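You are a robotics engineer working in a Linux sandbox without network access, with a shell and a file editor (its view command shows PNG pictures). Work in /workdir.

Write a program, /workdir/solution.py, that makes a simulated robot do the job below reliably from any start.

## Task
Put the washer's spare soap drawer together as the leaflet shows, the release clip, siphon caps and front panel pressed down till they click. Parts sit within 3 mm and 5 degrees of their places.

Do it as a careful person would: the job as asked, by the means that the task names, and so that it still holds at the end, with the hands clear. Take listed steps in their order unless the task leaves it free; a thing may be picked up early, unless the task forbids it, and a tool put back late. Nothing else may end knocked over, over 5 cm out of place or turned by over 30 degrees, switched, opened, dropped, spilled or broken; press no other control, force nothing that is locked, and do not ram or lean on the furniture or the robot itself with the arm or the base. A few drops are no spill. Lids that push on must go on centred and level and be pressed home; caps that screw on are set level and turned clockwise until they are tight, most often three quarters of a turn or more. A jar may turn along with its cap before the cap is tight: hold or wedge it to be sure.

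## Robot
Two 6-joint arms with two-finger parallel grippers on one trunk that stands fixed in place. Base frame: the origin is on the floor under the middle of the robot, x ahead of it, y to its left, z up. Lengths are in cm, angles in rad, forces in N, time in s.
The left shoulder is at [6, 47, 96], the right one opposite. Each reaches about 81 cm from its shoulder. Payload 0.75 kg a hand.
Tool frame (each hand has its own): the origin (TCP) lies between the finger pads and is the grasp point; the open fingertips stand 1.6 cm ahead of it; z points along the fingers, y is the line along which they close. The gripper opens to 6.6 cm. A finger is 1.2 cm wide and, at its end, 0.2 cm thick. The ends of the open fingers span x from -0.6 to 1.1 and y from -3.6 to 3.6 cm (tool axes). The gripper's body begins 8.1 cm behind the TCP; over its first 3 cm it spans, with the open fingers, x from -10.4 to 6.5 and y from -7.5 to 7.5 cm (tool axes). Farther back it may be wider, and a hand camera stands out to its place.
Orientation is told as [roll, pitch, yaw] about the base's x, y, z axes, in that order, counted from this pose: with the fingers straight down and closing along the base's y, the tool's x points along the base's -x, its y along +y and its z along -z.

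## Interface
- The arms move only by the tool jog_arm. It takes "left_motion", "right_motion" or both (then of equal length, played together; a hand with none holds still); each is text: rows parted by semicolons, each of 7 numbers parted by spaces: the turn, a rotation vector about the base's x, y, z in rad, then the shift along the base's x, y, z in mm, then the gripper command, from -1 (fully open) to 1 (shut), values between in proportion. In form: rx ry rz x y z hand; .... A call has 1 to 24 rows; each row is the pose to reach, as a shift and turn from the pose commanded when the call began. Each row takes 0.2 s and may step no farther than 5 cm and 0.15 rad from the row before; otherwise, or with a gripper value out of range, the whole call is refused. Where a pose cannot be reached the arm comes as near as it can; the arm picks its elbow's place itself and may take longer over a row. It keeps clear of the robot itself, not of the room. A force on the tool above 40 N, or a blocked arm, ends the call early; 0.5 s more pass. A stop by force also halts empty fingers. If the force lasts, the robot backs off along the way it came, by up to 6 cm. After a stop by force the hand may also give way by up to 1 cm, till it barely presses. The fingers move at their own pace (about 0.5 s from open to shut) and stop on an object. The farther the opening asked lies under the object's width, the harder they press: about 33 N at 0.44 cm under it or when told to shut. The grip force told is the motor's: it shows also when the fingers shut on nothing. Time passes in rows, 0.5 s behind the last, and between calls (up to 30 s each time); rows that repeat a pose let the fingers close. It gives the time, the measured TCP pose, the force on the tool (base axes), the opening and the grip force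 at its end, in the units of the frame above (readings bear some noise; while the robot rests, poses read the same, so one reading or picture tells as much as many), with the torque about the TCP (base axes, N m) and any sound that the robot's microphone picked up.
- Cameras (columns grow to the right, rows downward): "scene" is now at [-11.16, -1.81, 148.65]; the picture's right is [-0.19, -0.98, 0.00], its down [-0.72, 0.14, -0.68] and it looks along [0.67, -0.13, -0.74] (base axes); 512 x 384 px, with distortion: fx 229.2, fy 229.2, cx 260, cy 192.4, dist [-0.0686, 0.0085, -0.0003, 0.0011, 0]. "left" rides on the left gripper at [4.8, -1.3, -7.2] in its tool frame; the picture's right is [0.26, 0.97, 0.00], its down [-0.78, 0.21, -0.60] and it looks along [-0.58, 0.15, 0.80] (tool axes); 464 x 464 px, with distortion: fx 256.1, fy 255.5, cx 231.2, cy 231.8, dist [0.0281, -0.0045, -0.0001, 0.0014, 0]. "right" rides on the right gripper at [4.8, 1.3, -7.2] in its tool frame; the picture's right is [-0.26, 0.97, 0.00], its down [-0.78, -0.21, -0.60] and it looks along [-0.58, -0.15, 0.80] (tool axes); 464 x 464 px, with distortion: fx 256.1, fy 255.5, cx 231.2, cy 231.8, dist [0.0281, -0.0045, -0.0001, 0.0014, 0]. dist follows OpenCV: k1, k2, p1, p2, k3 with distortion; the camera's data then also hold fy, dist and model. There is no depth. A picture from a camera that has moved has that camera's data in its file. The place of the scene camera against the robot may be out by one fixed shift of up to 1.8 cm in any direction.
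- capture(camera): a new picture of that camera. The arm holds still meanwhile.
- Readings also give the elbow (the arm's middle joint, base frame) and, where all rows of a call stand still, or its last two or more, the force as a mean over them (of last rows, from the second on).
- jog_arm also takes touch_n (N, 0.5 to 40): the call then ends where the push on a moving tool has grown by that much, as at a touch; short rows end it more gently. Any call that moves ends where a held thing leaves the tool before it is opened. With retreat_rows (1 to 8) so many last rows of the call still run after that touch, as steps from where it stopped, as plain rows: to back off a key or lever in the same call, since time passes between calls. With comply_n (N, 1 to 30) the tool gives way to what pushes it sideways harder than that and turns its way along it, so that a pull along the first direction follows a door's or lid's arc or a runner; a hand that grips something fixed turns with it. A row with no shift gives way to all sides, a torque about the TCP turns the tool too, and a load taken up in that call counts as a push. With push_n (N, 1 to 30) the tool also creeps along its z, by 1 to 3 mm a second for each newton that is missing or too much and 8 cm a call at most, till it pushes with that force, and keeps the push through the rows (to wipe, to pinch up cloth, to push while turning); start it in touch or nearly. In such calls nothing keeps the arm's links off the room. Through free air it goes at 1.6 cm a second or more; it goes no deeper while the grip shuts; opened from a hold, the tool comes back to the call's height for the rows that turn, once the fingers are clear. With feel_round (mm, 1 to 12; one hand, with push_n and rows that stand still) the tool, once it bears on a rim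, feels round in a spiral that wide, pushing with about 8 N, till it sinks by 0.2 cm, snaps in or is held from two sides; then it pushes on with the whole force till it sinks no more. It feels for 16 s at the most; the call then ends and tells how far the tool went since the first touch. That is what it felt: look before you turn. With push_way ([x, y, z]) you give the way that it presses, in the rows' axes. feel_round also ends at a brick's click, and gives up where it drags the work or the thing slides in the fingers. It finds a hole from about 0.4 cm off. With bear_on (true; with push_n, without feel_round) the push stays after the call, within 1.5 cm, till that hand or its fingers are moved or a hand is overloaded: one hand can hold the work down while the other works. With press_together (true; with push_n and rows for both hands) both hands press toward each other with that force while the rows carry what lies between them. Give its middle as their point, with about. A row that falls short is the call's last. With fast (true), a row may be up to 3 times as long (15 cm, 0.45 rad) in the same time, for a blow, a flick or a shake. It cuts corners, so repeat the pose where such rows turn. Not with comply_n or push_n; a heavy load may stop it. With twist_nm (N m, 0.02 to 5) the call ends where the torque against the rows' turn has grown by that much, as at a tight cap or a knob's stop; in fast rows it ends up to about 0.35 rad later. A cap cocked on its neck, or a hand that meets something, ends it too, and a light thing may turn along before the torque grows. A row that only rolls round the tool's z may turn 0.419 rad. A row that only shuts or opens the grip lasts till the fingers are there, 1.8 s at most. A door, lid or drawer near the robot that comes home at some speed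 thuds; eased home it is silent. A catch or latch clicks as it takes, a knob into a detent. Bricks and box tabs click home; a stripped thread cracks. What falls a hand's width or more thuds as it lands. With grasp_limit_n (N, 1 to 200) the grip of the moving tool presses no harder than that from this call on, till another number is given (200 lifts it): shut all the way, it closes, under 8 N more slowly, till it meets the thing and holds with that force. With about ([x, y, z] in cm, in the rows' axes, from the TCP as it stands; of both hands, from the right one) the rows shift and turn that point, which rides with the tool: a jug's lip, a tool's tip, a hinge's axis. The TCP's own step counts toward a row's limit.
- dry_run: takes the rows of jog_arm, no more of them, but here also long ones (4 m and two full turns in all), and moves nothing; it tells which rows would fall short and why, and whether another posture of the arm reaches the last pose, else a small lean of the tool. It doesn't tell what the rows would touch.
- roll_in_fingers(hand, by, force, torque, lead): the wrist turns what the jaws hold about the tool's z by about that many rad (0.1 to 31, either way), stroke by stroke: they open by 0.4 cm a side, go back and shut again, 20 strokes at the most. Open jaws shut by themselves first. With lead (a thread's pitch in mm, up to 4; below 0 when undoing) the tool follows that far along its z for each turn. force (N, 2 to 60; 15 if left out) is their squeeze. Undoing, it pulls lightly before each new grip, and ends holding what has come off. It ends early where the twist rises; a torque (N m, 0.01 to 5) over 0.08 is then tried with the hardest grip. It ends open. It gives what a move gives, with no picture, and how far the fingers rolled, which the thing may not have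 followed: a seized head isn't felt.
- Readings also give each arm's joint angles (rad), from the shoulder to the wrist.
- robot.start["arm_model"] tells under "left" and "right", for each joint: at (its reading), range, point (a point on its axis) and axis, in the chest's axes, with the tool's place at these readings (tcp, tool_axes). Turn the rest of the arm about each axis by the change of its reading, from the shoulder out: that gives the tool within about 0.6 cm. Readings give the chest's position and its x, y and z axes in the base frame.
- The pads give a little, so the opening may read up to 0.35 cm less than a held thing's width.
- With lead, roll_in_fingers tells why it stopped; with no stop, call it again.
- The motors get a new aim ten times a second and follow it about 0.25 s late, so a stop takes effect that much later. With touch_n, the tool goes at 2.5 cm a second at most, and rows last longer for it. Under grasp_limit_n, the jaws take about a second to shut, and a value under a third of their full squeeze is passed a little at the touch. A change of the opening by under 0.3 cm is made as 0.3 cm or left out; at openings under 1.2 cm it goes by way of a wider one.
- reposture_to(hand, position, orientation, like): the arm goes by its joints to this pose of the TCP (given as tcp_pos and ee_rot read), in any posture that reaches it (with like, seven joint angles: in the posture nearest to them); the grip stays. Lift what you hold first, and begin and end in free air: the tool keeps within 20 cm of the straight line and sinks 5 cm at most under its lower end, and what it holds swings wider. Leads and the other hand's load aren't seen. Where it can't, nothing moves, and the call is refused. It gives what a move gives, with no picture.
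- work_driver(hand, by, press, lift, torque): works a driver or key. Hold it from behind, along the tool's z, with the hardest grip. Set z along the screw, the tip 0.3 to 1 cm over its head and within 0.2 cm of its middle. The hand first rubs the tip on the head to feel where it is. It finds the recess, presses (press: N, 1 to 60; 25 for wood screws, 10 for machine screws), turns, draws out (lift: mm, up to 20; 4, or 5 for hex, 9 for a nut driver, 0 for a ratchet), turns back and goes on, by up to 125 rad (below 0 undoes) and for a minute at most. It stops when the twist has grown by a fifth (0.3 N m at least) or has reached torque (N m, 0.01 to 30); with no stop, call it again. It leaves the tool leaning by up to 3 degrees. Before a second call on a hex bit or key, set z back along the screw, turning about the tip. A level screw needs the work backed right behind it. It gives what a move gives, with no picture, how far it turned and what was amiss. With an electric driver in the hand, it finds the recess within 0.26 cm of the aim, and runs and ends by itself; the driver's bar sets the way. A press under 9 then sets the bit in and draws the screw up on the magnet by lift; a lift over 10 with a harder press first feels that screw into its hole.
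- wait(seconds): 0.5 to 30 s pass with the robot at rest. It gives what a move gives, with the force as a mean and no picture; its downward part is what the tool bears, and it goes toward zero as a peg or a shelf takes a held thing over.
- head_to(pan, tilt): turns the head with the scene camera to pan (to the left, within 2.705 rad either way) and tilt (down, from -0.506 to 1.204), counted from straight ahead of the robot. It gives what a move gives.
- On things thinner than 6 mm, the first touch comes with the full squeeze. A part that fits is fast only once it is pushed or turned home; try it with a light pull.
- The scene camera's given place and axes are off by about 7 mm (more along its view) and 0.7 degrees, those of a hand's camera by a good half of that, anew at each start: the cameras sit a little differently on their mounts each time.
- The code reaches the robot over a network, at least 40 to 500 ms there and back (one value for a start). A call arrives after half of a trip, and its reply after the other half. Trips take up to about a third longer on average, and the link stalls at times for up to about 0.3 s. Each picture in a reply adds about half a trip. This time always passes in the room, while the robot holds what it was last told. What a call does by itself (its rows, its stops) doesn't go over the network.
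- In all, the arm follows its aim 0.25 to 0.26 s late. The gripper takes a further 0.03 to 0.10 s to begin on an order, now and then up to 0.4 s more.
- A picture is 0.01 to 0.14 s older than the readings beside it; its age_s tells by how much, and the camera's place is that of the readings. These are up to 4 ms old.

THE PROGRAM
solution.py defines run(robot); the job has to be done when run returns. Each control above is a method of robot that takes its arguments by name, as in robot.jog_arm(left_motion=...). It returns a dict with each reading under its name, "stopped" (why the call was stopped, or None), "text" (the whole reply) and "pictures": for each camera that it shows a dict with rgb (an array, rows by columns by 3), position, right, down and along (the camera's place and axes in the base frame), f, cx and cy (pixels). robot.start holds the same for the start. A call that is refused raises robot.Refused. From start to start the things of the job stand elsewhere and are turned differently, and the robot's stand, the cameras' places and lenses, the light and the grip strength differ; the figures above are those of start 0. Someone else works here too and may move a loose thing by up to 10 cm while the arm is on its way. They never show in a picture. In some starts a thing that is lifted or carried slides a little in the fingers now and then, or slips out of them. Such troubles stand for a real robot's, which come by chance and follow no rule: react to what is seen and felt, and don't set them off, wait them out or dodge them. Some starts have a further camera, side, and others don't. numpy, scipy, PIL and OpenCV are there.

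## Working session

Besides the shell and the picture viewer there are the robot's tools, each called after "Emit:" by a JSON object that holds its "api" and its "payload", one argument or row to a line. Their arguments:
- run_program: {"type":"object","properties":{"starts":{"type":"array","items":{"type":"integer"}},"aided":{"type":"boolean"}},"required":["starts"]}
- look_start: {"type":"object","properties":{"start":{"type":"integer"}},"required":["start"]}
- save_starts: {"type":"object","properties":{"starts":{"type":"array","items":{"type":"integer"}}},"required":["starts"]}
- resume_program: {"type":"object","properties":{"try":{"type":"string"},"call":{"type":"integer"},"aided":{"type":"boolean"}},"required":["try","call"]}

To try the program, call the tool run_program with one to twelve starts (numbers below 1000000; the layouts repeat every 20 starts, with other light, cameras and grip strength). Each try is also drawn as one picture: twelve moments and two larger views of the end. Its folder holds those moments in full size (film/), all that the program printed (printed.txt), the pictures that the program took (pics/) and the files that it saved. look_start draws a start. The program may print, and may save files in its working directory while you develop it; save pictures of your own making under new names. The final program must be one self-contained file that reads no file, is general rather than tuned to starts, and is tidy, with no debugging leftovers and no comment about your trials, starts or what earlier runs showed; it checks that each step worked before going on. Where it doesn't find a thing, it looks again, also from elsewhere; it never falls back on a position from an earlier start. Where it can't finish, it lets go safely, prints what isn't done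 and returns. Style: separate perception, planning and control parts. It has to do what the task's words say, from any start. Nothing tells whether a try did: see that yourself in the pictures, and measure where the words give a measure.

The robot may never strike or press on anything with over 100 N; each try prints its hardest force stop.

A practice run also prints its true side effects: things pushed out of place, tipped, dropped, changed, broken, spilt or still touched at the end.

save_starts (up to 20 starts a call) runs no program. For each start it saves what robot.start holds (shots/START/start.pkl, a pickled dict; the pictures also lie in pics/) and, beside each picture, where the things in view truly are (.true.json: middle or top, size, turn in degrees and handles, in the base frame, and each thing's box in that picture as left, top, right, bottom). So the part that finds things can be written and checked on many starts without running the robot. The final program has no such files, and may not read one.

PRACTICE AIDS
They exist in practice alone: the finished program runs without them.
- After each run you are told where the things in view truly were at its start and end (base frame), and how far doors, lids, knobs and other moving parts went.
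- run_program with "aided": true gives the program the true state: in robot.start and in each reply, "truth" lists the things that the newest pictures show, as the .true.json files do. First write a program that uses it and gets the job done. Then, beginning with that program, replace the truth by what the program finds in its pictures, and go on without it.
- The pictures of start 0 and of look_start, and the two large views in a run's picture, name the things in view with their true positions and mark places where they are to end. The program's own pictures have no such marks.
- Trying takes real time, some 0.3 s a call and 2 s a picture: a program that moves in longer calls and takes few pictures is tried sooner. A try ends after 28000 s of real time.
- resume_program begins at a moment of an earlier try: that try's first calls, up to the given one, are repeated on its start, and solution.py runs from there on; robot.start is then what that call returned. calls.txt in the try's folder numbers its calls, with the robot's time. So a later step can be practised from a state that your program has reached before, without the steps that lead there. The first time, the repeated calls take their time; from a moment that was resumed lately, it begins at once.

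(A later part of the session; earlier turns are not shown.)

Emit:
{"api": "run_program", "payload": {
  "starts": [199,200,203,204,205,206,207,208,209,210,211,212],
  "aided": true
}}

```text
start 199: the program ran to its end; ended at 906 s after 429 calls; force stops 0; side effects: none; picture: runs/030_start199/film.png
truly, at the start (base frame, cm): soap drawer body middle [50.2, 6.6, 76.4], turned 0.0 degrees; softener insert middle [33.1, 19.2, 75.9], turned 139.0 degrees; bleach insert middle [34.7, -14.4, 75.9], turned 170.0 degrees; liquid detergent gate middle [47.8, 24.2, 76.8], turned 170.0 degrees; siphon cap middle [43.1, -7.0, 76.4], turned -15.0 degrees; siphon cap middle [46.4, -13.4, 74.9], turned 75.0 degrees; release clip middle [58.5, -14.4, 75.1], turned -120.0 degrees; drawer front panel middle [30.4, 1.4, 75.2], turned 105.0 degrees; almond nougat box middle [35.0, 35.0, 75.3], turned -88.0 degrees; saffron tin middle [49.5, 35.5, 75.2], turned -95.0 degrees; olive soap box middle [34.0, 43.8, 75.7], turned -88.0 degrees; soap drawer leaflet middle [74.9, 14.5, 87.3], turned -85.0 degrees
truly, at the end (base frame, cm): soap drawer body middle [49.7, 6.6, 76.4], turned 0.0 degrees; softener insert middle [50.9, 1.8, 76.9], turned 0.0 degrees; bleach insert middle [55.7, 0.6, 76.9], turned 0.0 degrees; liquid detergent gate middle [45.0, 10.0, 77.2], turned 0.0 degrees; siphon cap middle [50.9, 4.2, 78.0], turned 16.0 degrees; siphon cap middle [55.7, 1.8, 78.0], turned -110.0 degrees; release clip middle [51.0, 12.9, 77.7], turned 179.0 degrees; drawer front panel middle [49.6, -4.3, 77.7], turned 0.0 degrees; olive soap box middle [34.0, 43.8, 75.7], turned -88.0 degrees; almond nougat box middle [35.0, 35.0, 75.3], turned -88.0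 degrees; brown parcel carton right bottom flap middle [32.0, 59.0, 74.5], turned to -0.0 degrees (shut 90.0, open 0.0); sewing kit tin middle [48.0, 44.0, 75.2], turned -92.0 degrees; saffron tin middle [49.5, 35.5, 75.2], turned -95.0 degrees; brown parcel carton back bottom flap middle [31.6, 62.5, 75.2], turned to 0.0 degrees (shut 90.0, open 0.0); brown parcel carton back wall middle [41.0, 62.5, 75.2], turned to 178.0 degrees (shut 90.0, open 0.0); brown parcel carton back top flap middle [50.4, 62.5, 75.2], turned to 0.0 degrees (shut 90.0, open 0.0)
truly, parts that move: brown parcel carton back top flap turns from 90 (shut) to 0 (open) degrees: 0 at the start, 0 to 0 on the way, 0 at the end; brown parcel carton right bottom flap turns from 90 (shut) to 0 (open) degrees: -0 at the start, -0 to -0 on the way, -0 at the end; brown parcel carton back bottom flap turns from 90 (shut) to 0 (open) degrees: 0 at the start, 0 to 0 on the way, 0 at the end; brown parcel carton back wall turns from 90 (shut) to 0 (open) degrees: 178 at the start, 178 to 178 on the way, 178 at the end; brown parcel carton right top flap turns from 90 (shut) to 0 (open) degrees: -0 at the start, -0 to -0 on the way, -0 at the end; brown parcel carton right wall turns from 90 (shut) to 0 (open) degrees: 2 at the start, 2 to 2 on the way, 2 at the end
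The drawer is put together.
calls 430 pics 75 cpu 79

start 200: the program ran to its end; ended at 755 s after 392 calls; force stops 0; side effects: none; picture: runs/030_start200/film.png
truly, at the start (base frame, cm): soap drawer body middle [48.7, 5.2, 76.4], turned -88.0 degrees; softener insert middle [30.8, 21.6, 75.9], turned 63.0 degrees; bleach insert middle [36.9, -14.0, 75.9], turned 108.0 degrees; liquid detergent gate middle [53.0, 20.1, 76.8], turned 124.0 degrees; siphon cap middle [39.1, -6.9, 76.4], turned -20.0 degrees; siphon cap middle [52.9, -10.0, 74.9], turned 0.0 degrees; release clip middle [58.7, -15.0, 75.1], turned -35.0 degrees; drawer front panel middle [30.5, 1.1, 77.6], turned -89.0 degrees; almond nougat box middle [35.0, 35.0, 75.3], turned -88.0 degrees; saffron tin middle [49.5, 35.5, 75.2], turned -95.0 degrees; olive soap box middle [34.0, 43.8, 75.7], turned -88.0 degrees; soap drawer leaflet middle [76.0, 7.3, 87.3], turned -92.0 degrees
truly, at the end (base frame, cm): soap drawer body middle [48.6, 4.9, 76.4], turned -89.0 degrees; softener insert middle [43.8, 3.5, 76.9], turned -89.0 degrees; bleach insert middle [42.7, -1.3, 76.9], turned -89.0 degrees; liquid detergent gate middle [51.8, 9.6, 77.2], turned 92.0 degrees; siphon cap middle [46.1, 3.6, 78.0], turned 27.0 degrees; siphon cap middle [43.8, -1.3, 78.0], turned -32.0 degrees; release clip middle [55.0, 3.7, 77.7], turned 92.0 degrees; drawer front panel middle [37.7, 4.6, 77.7], turned -89.0 degrees; olive soap box middle [34.0, 43.8, 75.7], turned -88.0 degrees; almond nougat box middle [35.0, 35.0, 75.3], turned -88.0 degrees; sewing kit tin middle [48.0, 44.0, 75.2], turned -92.0 degrees; saffron tin middle [49.5, 35.5, 75.2], turned -95.0 degrees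; brown parcel carton back bottom flap middle [31.6, 62.5, 75.2], turned to 0.0 degrees (shut 90.0, open 0.0); brown parcel carton back wall middle [41.0, 62.5, 75.2], turned to 178.0 degrees (shut 90.0, open 0.0); brown parcel carton right top flap middle [50.0, 59.0, 74.5], turned to -0.0 degrees (shut 90.0, open 0.0); brown parcel carton back top flap middle [50.4, 62.5, 75.2], turned to 0.0 degrees (shut 90.0, open 0.0)
truly, parts that move: brown parcel carton right top flap turns from 90 (shut) to 0 (open) degrees: -0 at the start, -0 to -0 on the way, -0 at the end; brown parcel carton back wall turns from 90 (shut) to 0 (open) degrees: 178 at the start, 178 to 178 on the way, 178 at the end; brown parcel carton back top flap turns from 90 (shut) to 0 (open) degrees: 0 at the start, 0 to 0 on the way, 0 at the end; brown parcel carton back bottom flap turns from 90 (shut) to 0 (open) degrees: 0 at the start, 0 to 0 on the way, 0 at the end; brown parcel carton right wall turns from 90 (shut) to 0 (open) degrees: 2 at the start, 2 to 2 on the way, 2 at the end
The drawer is put together.
calls 393 pics 70 cpu 79

start 203: the program ran to its end; ended at 642 s after 345 calls; force stops 0; side effects: none; picture: runs/030_start203/film.png
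truly, at the start (base frame, cm): soap drawer body middle [49.1, 7.1, 76.4], turned -87.0 degrees; softener insert middle [42.0, 25.6, 75.9], turned 54.0 degrees; bleach insert middle [31.1, 18.1, 75.9], turned -136.0 degrees; liquid detergent gate middle [58.6, 27.3, 76.8], turned 79.0 degrees; siphon cap middle [53.4, -4.7, 76.4], turned 18.0 degrees; siphon cap middle [46.4, -16.9, 76.4], turned -20.0 degrees; release clip middle [62.2, -16.2, 75.1], turned -43.0 degrees; drawer front panel middle [31.9, 1.9, 77.6], turned -113.0 degrees; almond nougat box middle [35.0, 35.0, 75.3], turned -88.0 degrees; saffron tin middle [49.5, 35.5, 75.2], turned -95.0 degrees; olive soap box middle [34.0, 43.8, 75.7], turned -88.0 degrees; sewing kit tin middle [48.0, 44.0, 75.2], turned -92.0 degrees
truly, at the end (base frame, cm): soap drawer body middle [48.5, 7.1, 76.4], turned -88.0 degrees; softener insert middle [43.8, 5.6, 76.9], turned -88.0 degrees; bleach insert middle [42.8, 0.8, 76.9], turned -87.0 degrees; liquid detergent gate middle [51.6, 12.0, 77.2], turned -88.0 degrees; siphon cap middle [46.1, 5.7, 78.0], turned 6.0 degrees; siphon cap middle [44.0, 0.9, 78.0], turned 116.0 degrees; release clip middle [54.9, 6.0, 77.7], turned 92.0 degrees; drawer front panel middle [37.6, 6.6, 77.7], turned -87.0 degrees; olive soap box middle [34.0, 43.8, 75.7], turned -88.0 degrees; almond nougat box middle [35.0, 35.0, 75.3], turned -88.0 degrees; sewing kit tin middle [48.0, 44.0, 75.2], turned -92.0 degrees; saffron tin middle [49.5, 35.5, 75.2], turned -95.0 degrees; brown parcel carton back bottom flap middle [31.6, 62.5, 75.2], turned to 0.0 degrees (shut 90.0, open 0.0); brown parcel carton back wall middle [41.0, 62.5, 75.2], turned to 178.0 degrees (shut 90.0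, open 0.0); brown parcel carton back top flap middle [50.4, 62.5, 75.2], turned to 0.0 degrees (shut 90.0, open 0.0)
truly, parts that move: brown parcel carton right wall turns from 90 (shut) to 0 (open) degrees: 2 at the start, 2 to 2 on the way, 2 at the end; brown parcel carton back wall turns from 90 (shut) to 0 (open) degrees: 178 at the start, 178 to 178 on the way, 178 at the end; brown parcel carton back top flap turns from 90 (shut) to 0 (open) degrees: 0 at the start, 0 to 0 on the way, 0 at the end; brown parcel carton back bottom flap turns from 90 (shut) to 0 (open) degrees: 0 at the start, 0 to 0 on the way, 0 at the end; brown parcel carton right top flap turns from 90 (shut) to 0 (open) degrees: -0 at the start, -0 to -0 on the way, -0 at the end
release clip: the release clip is no longer there
The drawer is put together.
calls 346 pics 74 cpu 85

start 204: the program ran to its end; ended at 773 s after 416 calls; force stops 0; side effects: none; picture: runs/030_start204/film.png
truly, at the start (base frame, cm): soap drawer body middle [48.6, -0.7, 76.4], turned 79.0 degrees; softener insert middle [47.6, 14.2, 75.9], turned -83.0 degrees; bleach insert middle [32.4, -19.6, 75.9], turned -57.0 degrees; liquid detergent gate middle [33.3, 13.2, 76.8], turned 172.0 degrees; siphon cap middle [55.4, -18.0, 76.4], turned -5.0 degrees; siphon cap middle [46.1, -21.5, 74.9], turned -127.0 degrees; release clip middle [59.4, -22.7, 75.1], turned -100.0 degrees; drawer front panel middle [30.9, -1.2, 77.6], turned -76.0 degrees; almond nougat box middle [35.0, 25.0, 75.3], turned -88.0 degrees; saffron tin middle [49.5, 25.5, 75.2], turned -95.0 degrees; olive soap box middle [34.0, 33.8, 75.7], turned -88.0 degrees; sewing kit tin middle [48.0, 34.0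, 75.2], turned -92.0 degrees
truly, at the end (base frame, cm): soap drawer body middle [48.0, -1.2, 76.4], turned 80.0 degrees; softener insert middle [53.0, -0.7, 76.9], turned 80.0 degrees; bleach insert middle [54.9, 3.7, 76.9], turned 80.0 degrees; liquid detergent gate middle [43.9, -5.2, 77.2], turned -100.0 degrees; siphon cap middle [50.6, -0.3, 78.0], turned -75.0 degrees; siphon cap middle [53.7, 3.9, 78.0], turned 98.0 degrees; release clip middle [41.9, 1.2, 77.7], turned -100.0 degrees; drawer front panel middle [58.7, -3.1, 77.7], turned 80.0 degrees; olive soap box middle [34.0, 33.8, 75.7], turned -88.0 degrees; brown parcel carton back bottom flap middle [31.6, 52.5, 75.2], turned to 0.0 degrees (shut 90.0, open 0.0); almond nougat box middle [35.0, 25.0, 75.3], turned -88.0 degrees; brown parcel carton back wall middle [41.0, 52.5, 75.2], turned to 178.0 degrees (shut 90.0, open 0.0); sewing kit tin middle [48.0, 34.0, 75.2], turned -92.0 degrees; saffron tin middle [49.5, 25.5, 75.2], turned -95.0 degrees; brown parcel carton back top flap middle [50.4, 52.5, 75.2], turned to 0.0 degrees (shut 90.0, open 0.0); brown parcel carton front bottom flap middle [31.6, 69.5, 74.2], turned to 0.0 degrees (shut 90.0, open 0.0)
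truly, parts that move: brown parcel carton right top flap turns from 90 (shut) to 0 (open) degrees: -0 at the start, -0 to -0 on the way, -0 at the end; brown parcel carton right wall turns from 90 (shut) to 0 (open) degrees: 2 at the start, 2 to 2 on the way, 2 at the end; brown parcel carton back top flap turns from 90 (shut) to 0 (open) degrees: 0 at the start, 0 to 0 on the way, 0 at the end; brown parcel carton back wall turns from 90 (shut) to 0 (open) degrees: 178 at the start, 178 to 178 on the way, 178 at the end; brown parcel carton back bottom flap turns from 90 (shut) to 0 (open) degrees: 0 at the start, 0 to 0 on the way, 0 at the end; brown parcel carton right bottom flap turns from 90 (shut) to 0 (open) degrees: -0 at the start, -0 to -0 on the way, -0 at the end; brown parcel carton front bottom flap turns from 90 (shut) to 0 (open) degrees: 0 at the start, 0 to 0 on the way, 0 at the end
The drawer is put together.
calls 417 pics 76 cpu 86

start 205: the program ran to its end; ended at 624 s after 336 calls; force stops 0; side effects: none; picture: runs/030_start205/film.png
truly, at the start (base frame, cm): soap drawer body middle [51.7, 6.7, 76.4], turned -89.0 degrees; softener insert middle [36.5, 20.2, 75.9], turned 92.0 degrees; bleach insert middle [33.8, -13.3, 75.9], turned 4.0 degrees; liquid detergent gate middle [57.2, 24.5, 76.8], turned 113.0 degrees; siphon cap middle [34.5, -4.7, 76.4], turned -28.0 degrees; siphon cap middle [56.3, -14.2, 76.4], turned -3.0 degrees; release clip middle [50.6, -8.1, 75.1], turned -102.0 degrees; drawer front panel middle [38.4, 2.4, 77.6], turned -90.0 degrees; almond nougat box middle [35.0, 35.0, 75.3], turned -88.0 degrees
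truly, at the end (base frame, cm): soap drawer body middle [51.3, 6.8, 76.4], turned -90.0 degrees; softener insert middle [46.6, 5.4, 76.9], turned -89.0 degrees; bleach insert middle [45.3, 0.7, 76.9], turned -90.0 degrees; liquid detergent gate middle [54.6, 11.5, 77.2], turned 90.0 degrees; siphon cap middle [48.9, 5.5, 78.0], turned -85.0 degrees; siphon cap middle [46.5, 0.7, 78.0], turned 13.0 degrees; release clip middle [57.7, 5.5, 77.7], turned -89.0 degrees; drawer front panel middle [40.4, 6.7, 77.7], turned -89.0 degrees; olive soap box middle [34.0, 43.8, 75.7], turned -88.0 degrees; almond nougat box middle [35.0, 35.0, 75.3], turned -88.0 degrees; sewing kit tin middle [48.0, 44.0, 75.2], turned -92.0 degrees; saffron tin middle [49.5, 35.5, 75.2], turned -95.0 degrees; brown parcel carton back bottom flap middle [31.6, 62.5, 75.2], turned to 0.0 degrees (shut 90.0, open 0.0); brown parcel carton back wall middle [41.0, 62.5, 75.2], turned to 178.0 degrees (shut 90.0, open 0.0)
truly, parts that move: brown parcel carton right top flap turns from 90 (shut) to 0 (open) degrees: -0 at the start, -0 to -0 on the way, -0 at the end; brown parcel carton back top flap turns from 90 (shut) to 0 (open) degrees: 0 at the start, 0 to 0 on the way, 0 at the end; brown parcel carton back wall turns from 90 (shut) to 0 (open) degrees: 178 at the start, 178 to 178 on the way, 178 at the end; brown parcel carton right wall turns from 90 (shut) to 0 (open) degrees: 2 at the start, 2 to 2 on the way, 2 at the end; brown parcel carton back bottom flap turns from 90 (shut) to 0 (open) degrees: 0 at the start, 0 to 0 on the way, 0 at the end
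The drawer is put together.
calls 337 pics 66 cpu 71

start 206: the program ran to its end; ended at 869 s after 394 calls; force stops 0; side effects: none; picture: runs/030_start206/film.png
truly, at the start (base frame, cm): soap drawer body middle [48.8, 12.5, 76.4], turned -68.0 degrees; softener insert middle [27.1, -2.7, 75.9], turned -158.0 degrees; bleach insert middle [33.5, -13.6, 75.9], turned 112.0 degrees; liquid detergent gate middle [31.2, 21.0, 76.8], turned 119.0 degrees; siphon cap middle [40.5, -5.2, 74.9], turned 36.0 degrees; siphon cap middle [59.4, -12.9, 76.4], turned 21.0 degrees; release clip middle [52.4, -8.2, 75.1], turned 174.0 degrees; drawer front panel middle [33.3, 5.0, 77.6], turned -90.0 degrees; almond nougat box middle [35.0, 35.0, 75.3], turned -88.0 degrees; saffron tin middle [49.5, 35.5, 75.2], turned -95.0 degrees; olive soap box middle [34.0, 43.8, 75.7], turned -88.0 degrees; sewing kit tin middle [48.0, 44.0, 75.2], turned -92.0 degrees; soap drawer leaflet middle [74.2, 8.5, 87.3], turned -88.0 degrees
truly, at the end (base frame, cm): soap drawer body middle [48.2, 12.6, 76.4], turned -68.0 degrees; softener insert middle [44.2, 9.6, 76.9], turned -68.0 degrees; bleach insert middle [44.9, 4.8, 76.9], turned -68.0 degrees; liquid detergent gate middle [49.5, 18.2, 77.2], turned 112.0 degrees; siphon cap middle [46.0, 5.2, 78.0], turned -124.0 degrees; siphon cap middle [46.4, 10.5, 78.0], turned 164.0 degrees; release clip middle [54.6, 13.7, 77.7], turned 112.0 degrees; drawer front panel middle [38.1, 8.5, 77.7], turned -68.0 degrees; olive soap box middle [34.0, 43.8, 75.7], turned -88.0 degrees; almond nougat box middle [35.0, 35.0, 75.3], turned -88.0 degrees; sewing kit tin middle [48.0, 44.0, 75.2], turned -92.0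 degrees; saffron tin middle [49.5, 35.5, 75.2], turned -95.0 degrees; brown parcel carton back bottom flap middle [31.6, 62.5, 75.2], turned to 0.0 degrees (shut 90.0, open 0.0); brown parcel carton back wall middle [41.0, 62.5, 75.2], turned to 178.0 degrees (shut 90.0, open 0.0)
truly, parts that move: brown parcel carton back top flap turns from 90 (shut) to 0 (open) degrees: 0 at the start, 0 to 0 on the way, 0 at the end; brown parcel carton right bottom flap turns from 90 (shut) to 0 (open) degrees: -0 at the start, -0 to -0 on the way, -0 at the end; brown parcel carton right top flap turns from 90 (shut) to 0 (open) degrees: -0 at the start, -0 to -0 on the way, -0 at the end; brown parcel carton back wall turns from 90 (shut) to 0 (open) degrees: 178 at the start, 178 to 178 on the way, 178 at the end; brown parcel carton back bottom flap turns from 90 (shut) to 0 (open) degrees: 0 at the start, 0 to 0 on the way, 0 at the end; brown parcel carton right wall turns from 90 (shut) to 0 (open) degrees: 2 at the start, 2 to 2 on the way, 2 at the end
The drawer is put together.
calls 395 pics 75 cpu 87

start 207: the program ran to its end; ended at 757 s after 399 calls; force stops 0; side effects: none; picture: runs/030_start207/film.png
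truly, at the start (base frame, cm): soap drawer body middle [50.1, 2.7, 76.4], turned -92.0 degrees; softener insert middle [31.5, 18.3, 75.9], turned -115.0 degrees; bleach insert middle [30.7, -13.7, 75.9], turned 168.0 degrees; liquid detergent gate middle [51.3, 21.5, 76.8], turned -20.0 degrees; siphon cap middle [42.9, -9.2, 76.4], turned 26.0 degrees; siphon cap middle [48.7, -14.7, 74.9], turned 29.0 degrees; release clip middle [62.3, -12.1, 75.1], turned 110.0 degrees; drawer front panel middle [34.1, 1.7, 77.6], turned -75.0 degrees; almond nougat box middle [35.0, 35.0, 75.3], turned -88.0 degrees
truly, at the end (base frame, cm): soap drawer body middle [49.9, 2.6, 76.4], turned -91.0 degrees; softener insert middle [45.0, 1.3, 76.9], turned -91.0 degrees; bleach insert middle [43.8, -3.4, 76.9], turned -91.0 degrees; liquid detergent gate middle [53.3, 7.2, 77.2], turned -91.0 degrees; siphon cap middle [47.4, 1.3, 78.0], turned 13.0 degrees; siphon cap middle [44.9, -3.4, 78.0], turned -85.0 degrees; release clip middle [56.2, 1.1, 77.7], turned -92.0 degrees; drawer front panel middle [39.0, 2.8, 77.7], turned -91.0 degrees; olive soap box middle [34.0, 43.8, 75.7], turned -88.0 degrees; almond nougat box middle [35.0, 35.0, 75.3], turned -88.0 degrees; brown parcel carton right bottom flap middle [32.0, 59.0, 74.5], turned to -0.0 degrees (shut 90.0, open 0.0); sewing kit tin middle [48.0, 44.0, 75.2], turned -92.0 degrees; saffron tin middle [49.5, 35.5, 75.2], turned -95.0 degrees; brown parcel carton back bottom flap middle [31.6, 62.5, 75.2], turned to 0.0 degrees (shut 90.0, open 0.0); brown parcel carton back wall middle [41.0, 62.5, 75.2], turned to 178.0 degrees (shut 90.0, open 0.0); brown parcel carton back top flap middle [50.4, 62.5, 75.2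], turned to 0.0 degrees (shut 90.0, open 0.0)
truly, parts that move: brown parcel carton right bottom flap turns from 90 (shut) to 0 (open) degrees: -0 at the start, -0 to -0 on the way, -0 at the end; brown parcel carton back top flap turns from 90 (shut) to 0 (open) degrees: 0 at the start, 0 to 0 on the way, 0 at the end; brown parcel carton back wall turns from 90 (shut) to 0 (open) degrees: 178 at the start, 178 to 178 on the way, 178 at the end; brown parcel carton back bottom flap turns from 90 (shut) to 0 (open) degrees: 0 at the start, 0 to 0 on the way, 0 at the end; brown parcel carton right wall turns from 90 (shut) to 0 (open) degrees: 2 at the start, 2 to 2 on the way, 2 at the end; brown parcel carton right top flap turns from 90 (shut) to 0 (open) degrees: -0 at the start, -0 to -0 on the way, -0 at the end
The drawer is put together.
calls 400 pics 74 cpu 85

start 208: the program ran to its end; ended at 846 s after 431 calls; force stops 0; side effects: none; picture: runs/030_start208/film.png
truly, at the start (base frame, cm): soap drawer body middle [57.0, 1.9, 76.4], turned -99.0 degrees; softener insert middle [53.9, 20.6, 75.9], turned -75.0 degrees; bleach insert middle [44.9, -18.6, 75.9], turned -166.0 degrees; liquid detergent gate middle [32.5, 14.4, 76.8], turned 88.0 degrees; siphon cap middle [55.0, -13.9, 76.4], turned 0.0 degrees; siphon cap middle [57.9, -20.1, 76.4], turned -33.0 degrees; release clip middle [60.0, -15.2, 75.1], turned 142.0 degrees; drawer front panel middle [39.4, -0.5, 75.2], turned 89.0 degrees; almond nougat box middle [40.0, 30.0, 75.3], turned -88.0 degrees; olive soap box middle [39.0, 38.8, 75.7], turned -88.0 degrees; saffron tin middle [54.5, 30.5, 75.2], turned -95.0 degrees; sewing kit tin middle [53.0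, 39.0, 75.2], turned -92.0 degrees
truly, at the end (base frame, cm): soap drawer body middle [45.1, 7.9, 76.4], turned -99.0 degrees; softener insert middle [40.1, 7.3, 76.9], turned -99.0 degrees; bleach insert middle [38.2, 2.9, 76.9], turned -99.0 degrees; liquid detergent gate middle [49.2, 12.0, 77.2], turned 81.0 degrees; siphon cap middle [39.4, 2.7, 78.0], turned 23.0 degrees; siphon cap middle [42.4, 6.9, 78.0], turned 60.0 degrees; release clip middle [51.2, 5.6, 77.7], turned 81.0 degrees; drawer front panel middle [34.3, 9.5, 77.7], turned -99.0 degrees; olive soap box middle [39.0, 38.8, 75.7], turned -88.0 degrees; almond nougat box middle [40.0, 30.0, 75.3], turned -88.0 degrees; brown parcel carton right bottom flap middle [37.0, 54.0, 74.5], turned to -0.0 degrees (shut 90.0, open 0.0); brown parcel carton back bottom flap middle [36.6, 57.5, 75.2], turned to 0.0 degrees (shut 90.0, open 0.0); sewing kit tin middle [53.0, 39.0, 75.2], turned -92.0 degrees; brown parcel carton back wall middle [46.0, 57.5, 75.2], turned to 178.0 degrees (shut 90.0, open 0.0); saffron tin middle [54.5, 30.5, 75.2], turned -95.0 degrees
truly, parts that move: brown parcel carton right bottom flap turns from 90 (shut) to 0 (open) degrees: -0 at the start, -0 to -0 on the way, -0 at the end; brown parcel carton back top flap turns from 90 (shut) to 0 (open) degrees: 0 at the start, 0 to 0 on the way, 0 at the end; brown parcel carton back wall turns from 90 (shut) to 0 (open) degrees: 178 at the start, 178 to 178 on the way, 178 at the end; brown parcel carton back bottom flap turns from 90 (shut) to 0 (open) degrees: 0 at the start, 0 to 0 on the way, 0 at the end; brown parcel carton right wall turns from 90 (shut) to 0 (open) degrees: 2 at the start, 2 to 2 on the way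, 2 at the end; brown parcel carton right top flap turns from 90 (shut) to 0 (open) degrees: -0 at the start, -0 to -0 on the way, -0 at the end
The drawer is put together.
calls 432 pics 78 cpu 99

start 209: the program ran to its end; ended at 690 s after 309 calls; force stops 0; side effects: none; picture: runs/030_start209/film.png
truly, at the start (base frame, cm): soap drawer body middle [51.2, 7.1, 76.4], turned -163.0 degrees; softener insert middle [27.6, 10.9, 75.9], turned -167.0 degrees; bleach insert middle [29.5, -9.1, 75.9], turned 12.0 degrees; liquid detergent gate middle [40.9, 24.8, 76.8], turned 89.0 degrees; siphon cap middle [44.0, -9.5, 76.4], turned 9.0 degrees; siphon cap middle [45.9, -14.0, 76.4], turned 32.0 degrees; release clip middle [60.9, -9.0, 75.1], turned -127.0 degrees; drawer front panel middle [34.7, 9.6, 77.6], turned -87.0 degrees; almond nougat box middle [35.0, 35.0, 75.3], turned -88.0 degrees; saffron tin middle [49.5, 35.5, 75.2], turned -95.0 degrees; olive soap box middle [34.0, 43.8, 75.7], turned -88.0 degrees; sewing kit tin middle [48.0, 44.0, 75.2], turned -92.0 degrees
truly, at the end (base frame, cm): soap drawer body middle [50.8, 7.4, 76.4], turned -163.0 degrees; softener insert middle [48.1, 11.6, 76.9], turned -163.0 degrees; bleach insert middle [43.3, 11.3, 76.9], turned -163.0 degrees; liquid detergent gate middle [56.3, 5.6, 77.2], turned -163.0 degrees; siphon cap middle [48.8, 9.3, 78.0], turned 53.0 degrees; siphon cap middle [43.6, 10.2, 78.0], turned -23.0 degrees; release clip middle [51.4, 0.9, 77.7], turned -163.0 degrees; drawer front panel middle [47.6, 17.8, 77.7], turned -163.0 degrees; olive soap box middle [34.0, 43.8, 75.7], turned -88.0 degrees; almond nougat box middle [35.0, 35.0, 75.3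], turned -88.0 degrees; sewing kit tin middle [48.0, 44.0, 75.2], turned -92.0 degrees; saffron tin middle [49.5, 35.5, 75.2], turned -95.0 degrees
truly, parts that move: brown parcel carton right top flap turns from 90 (shut) to 0 (open) degrees: -0 at the start, -0 to -0 on the way, -0 at the end; brown parcel carton back top flap turns from 90 (shut) to 0 (open) degrees: 0 at the start, 0 to 0 on the way, 0 at the end; brown parcel carton back bottom flap turns from 90 (shut) to 0 (open) degrees: 0 at the start, 0 to 0 on the way, 0 at the end; brown parcel carton right wall turns from 90 (shut) to 0 (open) degrees: 2 at the start, 2 to 2 on the way, 2 at the end; brown parcel carton back wall turns from 90 (shut) to 0 (open) degrees: 178 at the start, 178 to 178 on the way, 178 at the end
The drawer is put together.
calls 310 pics 61 cpu 68

start 210: the program ran to its end; ended at 770 s after 377 calls; force stops 0; side effects: none; picture: runs/030_start210/film.png
truly, at the start (base frame, cm): soap drawer body middle [53.7, -1.1, 76.4], turned -88.0 degrees; softener insert middle [43.6, 14.5, 75.9], turned -91.0 degrees; bleach insert middle [34.2, -18.4, 75.9], turned -42.0 degrees; liquid detergent gate middle [44.3, 21.9, 76.8], turned -136.0 degrees; siphon cap middle [40.3, -5.8, 76.4], turned 20.0 degrees; siphon cap middle [53.5, -20.8, 76.4], turned 6.0 degrees; release clip middle [58.8, -15.4, 75.1], turned -105.0 degrees; drawer front panel middle [35.7, 5.2, 77.6], turned -89.0 degrees; almond nougat box middle [40.0, 30.0, 75.3], turned -88.0 degrees; saffron tin middle [54.5, 30.5, 75.2], turned -95.0 degrees; olive soap box middle [39.0, 38.8, 75.7], turned -88.0 degrees
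truly, at the end (base frame, cm): soap drawer body middle [51.7, 1.4, 76.4], turned -66.0 degrees; softener insert middle [47.9, -1.7, 76.9], turned -66.0 degrees; bleach insert middle [48.7, -6.5, 76.9], turned -66.0 degrees; liquid detergent gate middle [52.9, 7.1, 77.2], turned 114.0 degrees; siphon cap middle [49.7, -6.1, 78.0], turned 99.0 degrees; siphon cap middle [50.0, -0.8, 78.0], turned -46.0 degrees; release clip middle [58.0, 2.8, 77.7], turned 116.0 degrees; drawer front panel middle [41.7, -3.0, 77.7], turned -66.0 degrees; olive soap box middle [39.0, 38.8, 75.7], turned -88.0 degrees; almond nougat box middle [40.0, 30.0, 75.3], turned -88.0 degrees; brown parcel carton right bottom flap middle [37.0, 54.0, 74.5], turned to -0.0 degrees (shut 90.0, open 0.0); brown parcel carton back bottom flap middle [36.6, 57.5, 75.2], turned to 0.0 degrees (shut 90.0, open 0.0); sewing kit tin middle [53.0, 39.0, 75.2], turned -92.0 degrees; brown parcel carton back wall middle [46.0, 57.5, 75.2], turned to 178.0 degrees (shut 90.0, open 0.0); saffron tin middle [54.5, 30.5, 75.2], turned -95.0 degrees
truly, parts that move: brown parcel carton right top flap turns from 90 (shut) to 0 (open) degrees: -0 at the start, -0 to -0 on the way, -0 at the end; brown parcel carton right bottom flap turns from 90 (shut) to 0 (open) degrees: -0 at the start, -0 to -0 on the way, -0 at the end; brown parcel carton back bottom flap turns from 90 (shut) to 0 (open) degrees: 0 at the start, 0 to 0 on the way, 0 at the end; brown parcel carton back wall turns from 90 (shut) to 0 (open) degrees: 178 at the start, 178 to 178 on the way, 178 at the end; brown parcel carton back top flap turns from 90 (shut) to 0 (open) degrees: 0 at the start, 0 to 0 on the way, 0 at the end; brown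 parcel carton right wall turns from 90 (shut) to 0 (open) degrees: 2 at the start, 2 to 2 on the way, 2 at the end
The drawer is put together.
calls 378 pics 70 cpu 88

start 211: the program ran to its end; ended at 671 s after 375 calls; force stops 0; side effects: none; picture: runs/030_start211/film.png
truly, at the start (base frame, cm): soap drawer body middle [54.1, 0.6, 76.4], turned -173.0 degrees; softener insert middle [34.2, 20.5, 75.9], turned 138.0 degrees; bleach insert middle [32.2, -20.9, 75.9], turned -105.0 degrees; liquid detergent gate middle [48.9, 17.6, 76.8], turned -50.0 degrees; siphon cap middle [55.0, -18.6, 76.4], turned 5.0 degrees; siphon cap middle [46.6, -18.1, 76.4], turned -7.0 degrees; release clip middle [59.7, -19.1, 75.1], turned 124.0 degrees; drawer front panel middle [34.6, 2.9, 77.6], turned -63.0 degrees; almond nougat box middle [35.0, 30.0, 75.3], turned -88.0 degrees
truly, at the end (base frame, cm): soap drawer body middle [53.7, 0.1, 76.4], turned -172.0 degrees; softener insert middle [51.7, 4.6, 76.9], turned -172.0 degrees; bleach insert middle [46.9, 5.1, 76.9], turned -172.0 degrees; liquid detergent gate middle [58.8, -2.6, 77.2], turned -172.0 degrees; siphon cap middle [47.1, 4.0, 78.0], turned 100.0 degrees; siphon cap middle [52.0, 2.3, 78.0], turned -105.0 degrees; release clip middle [53.3, -6.4, 77.7], turned 8.0 degrees; drawer front panel middle [52.2, 10.9, 77.7], turned -172.0 degrees; olive soap box middle [34.0, 38.8, 75.7], turned -88.0 degrees; almond nougat box middle [35.0, 30.0, 75.3], turned -88.0 degrees; brown parcel carton right bottom flap middle [32.0, 54.0, 74.5], turned to -0.0 degrees (shut 90.0, open 0.0); brown parcel carton back bottom flap middle [31.6, 57.5, 75.2], turned to 0.0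 degrees (shut 90.0, open 0.0); sewing kit tin middle [48.0, 39.0, 75.2], turned -92.0 degrees; saffron tin middle [49.5, 30.5, 75.2], turned -95.0 degrees; brown parcel carton back wall middle [41.0, 57.5, 75.2], turned to 178.0 degrees (shut 90.0, open 0.0); brown parcel carton back top flap middle [50.4, 57.5, 75.2], turned to 0.0 degrees (shut 90.0, open 0.0)
truly, parts that move: brown parcel carton right top flap turns from 90 (shut) to 0 (open) degrees: -0 at the start, -0 to -0 on the way, -0 at the end; brown parcel carton right wall turns from 90 (shut) to 0 (open) degrees: 2 at the start, 2 to 2 on the way, 2 at the end; brown parcel carton back top flap turns from 90 (shut) to 0 (open) degrees: 0 at the start, 0 to 0 on the way, 0 at the end; brown parcel carton back wall turns from 90 (shut) to 0 (open) degrees: 178 at the start, 178 to 178 on the way, 178 at the end; brown parcel carton right bottom flap turns from 90 (shut) to 0 (open) degrees: -0 at the start, -0 to -0 on the way, -0 at the end; brown parcel carton back bottom flap turns from 90 (shut) to 0 (open) degrees: 0 at the start, 0 to 0 on the way, 0 at the end
The drawer is put together.
calls 376 pics 70 cpu 74

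start 212: the program ran to its end; ended at 700 s after 388 calls; force stops 0; side effects: none; picture: runs/030_start212/film.png
truly, at the start (base frame, cm): soap drawer body middle [50.6, 11.7, 76.4], turned -89.0 degrees; softener insert middle [32.9, 29.2, 75.9], turned -12.0 degrees; bleach insert middle [33.0, -7.0, 75.9], turned 110.0 degrees; liquid detergent gate middle [49.7, 28.1, 76.8], turned -107.0 degrees; siphon cap middle [43.9, -6.4, 74.9], turned 47.0 degrees; siphon cap middle [50.1, -7.3, 76.4], turned 10.0 degrees; release clip middle [60.2, -6.3, 75.1], turned -155.0 degrees; drawer front panel middle [34.5, 7.7, 77.6], turned -79.0 degrees; almond nougat box middle [35.0, 40.0, 75.3], turned -88.0 degrees; saffron tin middle [49.5, 40.5, 75.2], turned -95.0 degrees
truly, at the end (base frame, cm): soap drawer body middle [50.4, 11.9, 76.4], turned -90.0 degrees; softener insert middle [45.6, 10.6, 76.9], turned -90.0 degrees; bleach insert middle [44.5, 5.8, 76.9], turned -90.0 degrees; liquid detergent gate middle [53.8, 16.6, 77.2], turned -90.0 degrees; siphon cap middle [45.6, 5.8, 78.0], turned -6.0 degrees; siphon cap middle [48.0, 10.6, 78.0], turned -21.0 degrees; release clip middle [56.8, 10.6, 77.7], turned 91.0 degrees; drawer front panel middle [39.5, 11.9, 77.7], turned -90.0 degrees; almond nougat box middle [35.0, 40.0, 75.3], turned -88.0 degrees; olive soap box middle [34.0, 48.8, 75.7], turned -88.0 degrees; saffron tin middle [49.5, 40.5, 75.2], turned -95.0 degrees; sewing kit tin middle [48.0, 49.0, 75.2], turned -92.0 degrees
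truly, parts that move: brown parcel carton right wall turns from 90 (shut) to 0 (open) degrees: 2 at the start, 2 to 2 on the way, 2 at the end; brown parcel carton right top flap turns from 90 (shut) to 0 (open) degrees: -0 at the start, -0 to -0 on the way, -0 at the end; brown parcel carton back wall turns from 90 (shut) to 0 (open) degrees: 178 at the start, 178 to 178 on the way, 178 at the end; brown parcel carton back top flap turns from 90 (shut) to 0 (open) degrees: 0 at the start, 0 to 0 on the way, 0 at the end; brown parcel carton back bottom flap turns from 90 (shut) to 0 (open) degrees: 0 at the start, 0 to 0 on the way, 0 at the end; brown parcel carton right bottom flap turns from 90 (shut) to 0 (open) degrees: -0 at the start, -0 to -0 on the way, -0 at the end
The drawer is put together.
calls 389 pics 70 cpu 79
```

```bash
cd /workdir; cat tools/chk.py; python3 tools/chk.py '030*'; grep -h "STRAY" runs/030*/trace.txt
```

```text
"""chk.py run-glob... : final truth errors (aided runs) and the troubles in the trace"""
import sys,glob,pickle,re,numpy as np
np.set_printoptions(precision=1,suppress=True)
HOME={'liquid detergent gate':[(-4.7,3.35,3.2)],'release clip':[(1.3,6.35,3.7)],'softener insert':[(1.3,-4.8,2.9)],'bleach insert':[(6,-6,2.9)],'siphon cap':[(1.3,-2.45,4),(6,-4.84,4)],'drawer front panel':[(0,-10.9,3.7)]}
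for g in sys.argv[1:]:
  for d in sorted(glob.glob('/workdir/runs/'+g),key=lambda d:int(d.split('start')[-1])):
    L=pickle.load(open(d+'/rec.pkl','rb'));last={}
    for n,k,o in L:
        if n=='capture' and isinstance(o,dict) and o.get('truth'):
            b=[t for t in o['truth'] if t['name']=='soap drawer body']
            if b:
                b=b[0];a=np.radians(b['yaw']);R=np.array([[np.cos(a),np.sin(a),0],[-np.sin(a),np.cos(a),0],[0,0,1]])
                for name,hs in HOME.items():
                    ts=[t for t in o['truth'] if t['name']==name]
                    for i,h in enumerate(hs):
                        es=[(np.linalg.norm(R@(np.array(t['centre'])-(*b['centre'][:2],74))-h),t['tilt'],0 if 'cap' in name else abs((t['yaw']-b['yaw']+90)%180-90)) for t in ts]
                        if len(es)==len(hs):last[name[-11:]+str(i)]=min(es)
    T=open(d+'/trace.txt').read().split('\n')
    bad={k:np.array(v) for k,v in last.items() if v[0]>0.25 or v[1]>3 or v[2]>3}
    t=[o['time_s'] for n,k,o in L if isinstance(o,dict) and 'time_s' in o][-1]
    print(d.split('/')[-1],'t',t,'worst %.2f'%max([v[0] for v in last.values()]+[0]),'BAD %s'%bad if bad else 'ok','snaps',sum('snap' in l for l in T),'thud',sum('thud' in l for l in T),'blocked',sum('blocked' in l for l in T),'tips',sum('fingertip' in l for l in T),'stops',sum('stopped in' in l for l in T))
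    for l in T:
        if (l.startswith('!!') and 'calls' not in l) or l.startswith(('slide','review')) :print('     ',l[:150])
030_start199 t 906.0 worst 0.11 ok snaps 4 thud 0 blocked 0 tips 0 stops 0
      !! The drawer is put together.
030_start200 t 755.3 worst 0.13 ok snaps 4 thud 0 blocked 0 tips 0 stops 0
      !! The drawer is put together.
030_start203 t 642.4 worst 0.13 ok snaps 4 thud 0 blocked 0 tips 0 stops 0
      !! release clip: the release clip is no longer there
      !! The drawer is put together.
030_start204 t 773.1 worst 0.11 ok snaps 4 thud 0 blocked 0 tips 0 stops 0
      !! The drawer is put together.
030_start205 t 624.0 worst 0.14 ok snaps 4 thud 0 blocked 0 tips 0 stops 0
      !! The drawer is put together.
030_start206 t 869.2 worst 0.08 ok snaps 4 thud 0 blocked 0 tips 0 stops 0
      !! The drawer is put together.
030_start207 t 756.5 worst 0.11 ok snaps 4 thud 0 blocked 0 tips 0 stops 0
      !! The drawer is put together.
030_start208 t 845.5 worst 0.13 ok snaps 4 thud 0 blocked 0 tips 1 stops 0
      slide drawer body [-12.   6.] 0.0
      slide drawer body [-12.   6.] 0.0
      !! The drawer is put together.
030_start209 t 689.6 worst 0.09 ok snaps 4 thud 0 blocked 0 tips 0 stops 0
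      !! The drawer is put together.
030_start210 t 770.0 worst 0.07 ok snaps 4 thud 0 blocked 0 tips 0 stops 0
      slide drawer body [-1.5  3. ] 24.0
      !! The drawer is put together.
030_start211 t 671.2 worst 0.11 ok snaps 4 thud 0 blocked 0 tips 0 stops 0
      !! The drawer is put together.
030_start212 t 699.9 worst 0.14 ok snaps 4 thud 0 blocked 0 tips 0 stops 0
      !! The drawer is put together.
  STRAY 0.28 0.43 13 37
```

```bash
cd /workdir; f=$(grep -l STRAY runs/030*/trace.txt); echo $f; grep -v "^    \[\|pic$\|  fits\|   settle" $f | grep -B6 -A14 STRAY | cut -c1-130
```

```text
runs/030_start209/trace.txt
  body 0.69 757 [ 0.   -0.03 -0.05]
  seating detergent gate [-0.04  0.02  0.12] 0.3
release clip [('r', 30, 3.2), ('r', 30, 3.2)] t 250.7
  confirm 0.59 0.89 253 [-0.   -0.09  0.05]
  grasp [ 0.01  0.03 -0.04] opening 3.13 3.2
  taken 0.55 [-0.05 -0.02  0.05]
  STRAY 0.28 0.43 13 37
  SLID 0.43 0 1 [ 0.15  0.04 -0.14] [-0.27  0.36 -0.35]
  body 0.68 492 [-0.02 -0.01  0.03]
  miss [-0.19  0.09  3.09] [ 0.34 -0.2  -0.24]
  held 0.41 3 3 [-0.01 -0.01  0.  ] [-0.1   0.21  0.01]
  body 0.63 406 [-0.01 -0.02 -0.01]
  miss [-0.02  0.07  1.28] [-0.03 -0.39 -0.11]
  held 0.44 3 3 [ 0.02 -0.01  0.07] [-0.51  0.1  -0.29]
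  body 0.59 341 [ 0.   -0.03  0.01]
  miss [-0.    0.05  0.18] [ 0.43 -0.44 -0.47]
  press 14 [-0.01  0.01 -0.05] [ 1.5  2.5 11.9] 1.027
# 119 jog_arm snap None False
  press 24 [-0.06  0.02 -0.17] [ 0.  -0.9 10.2] 1.051
  clicked True drop 0.0
  body 0.69 547 [-0.    0.01 -0.01]
```

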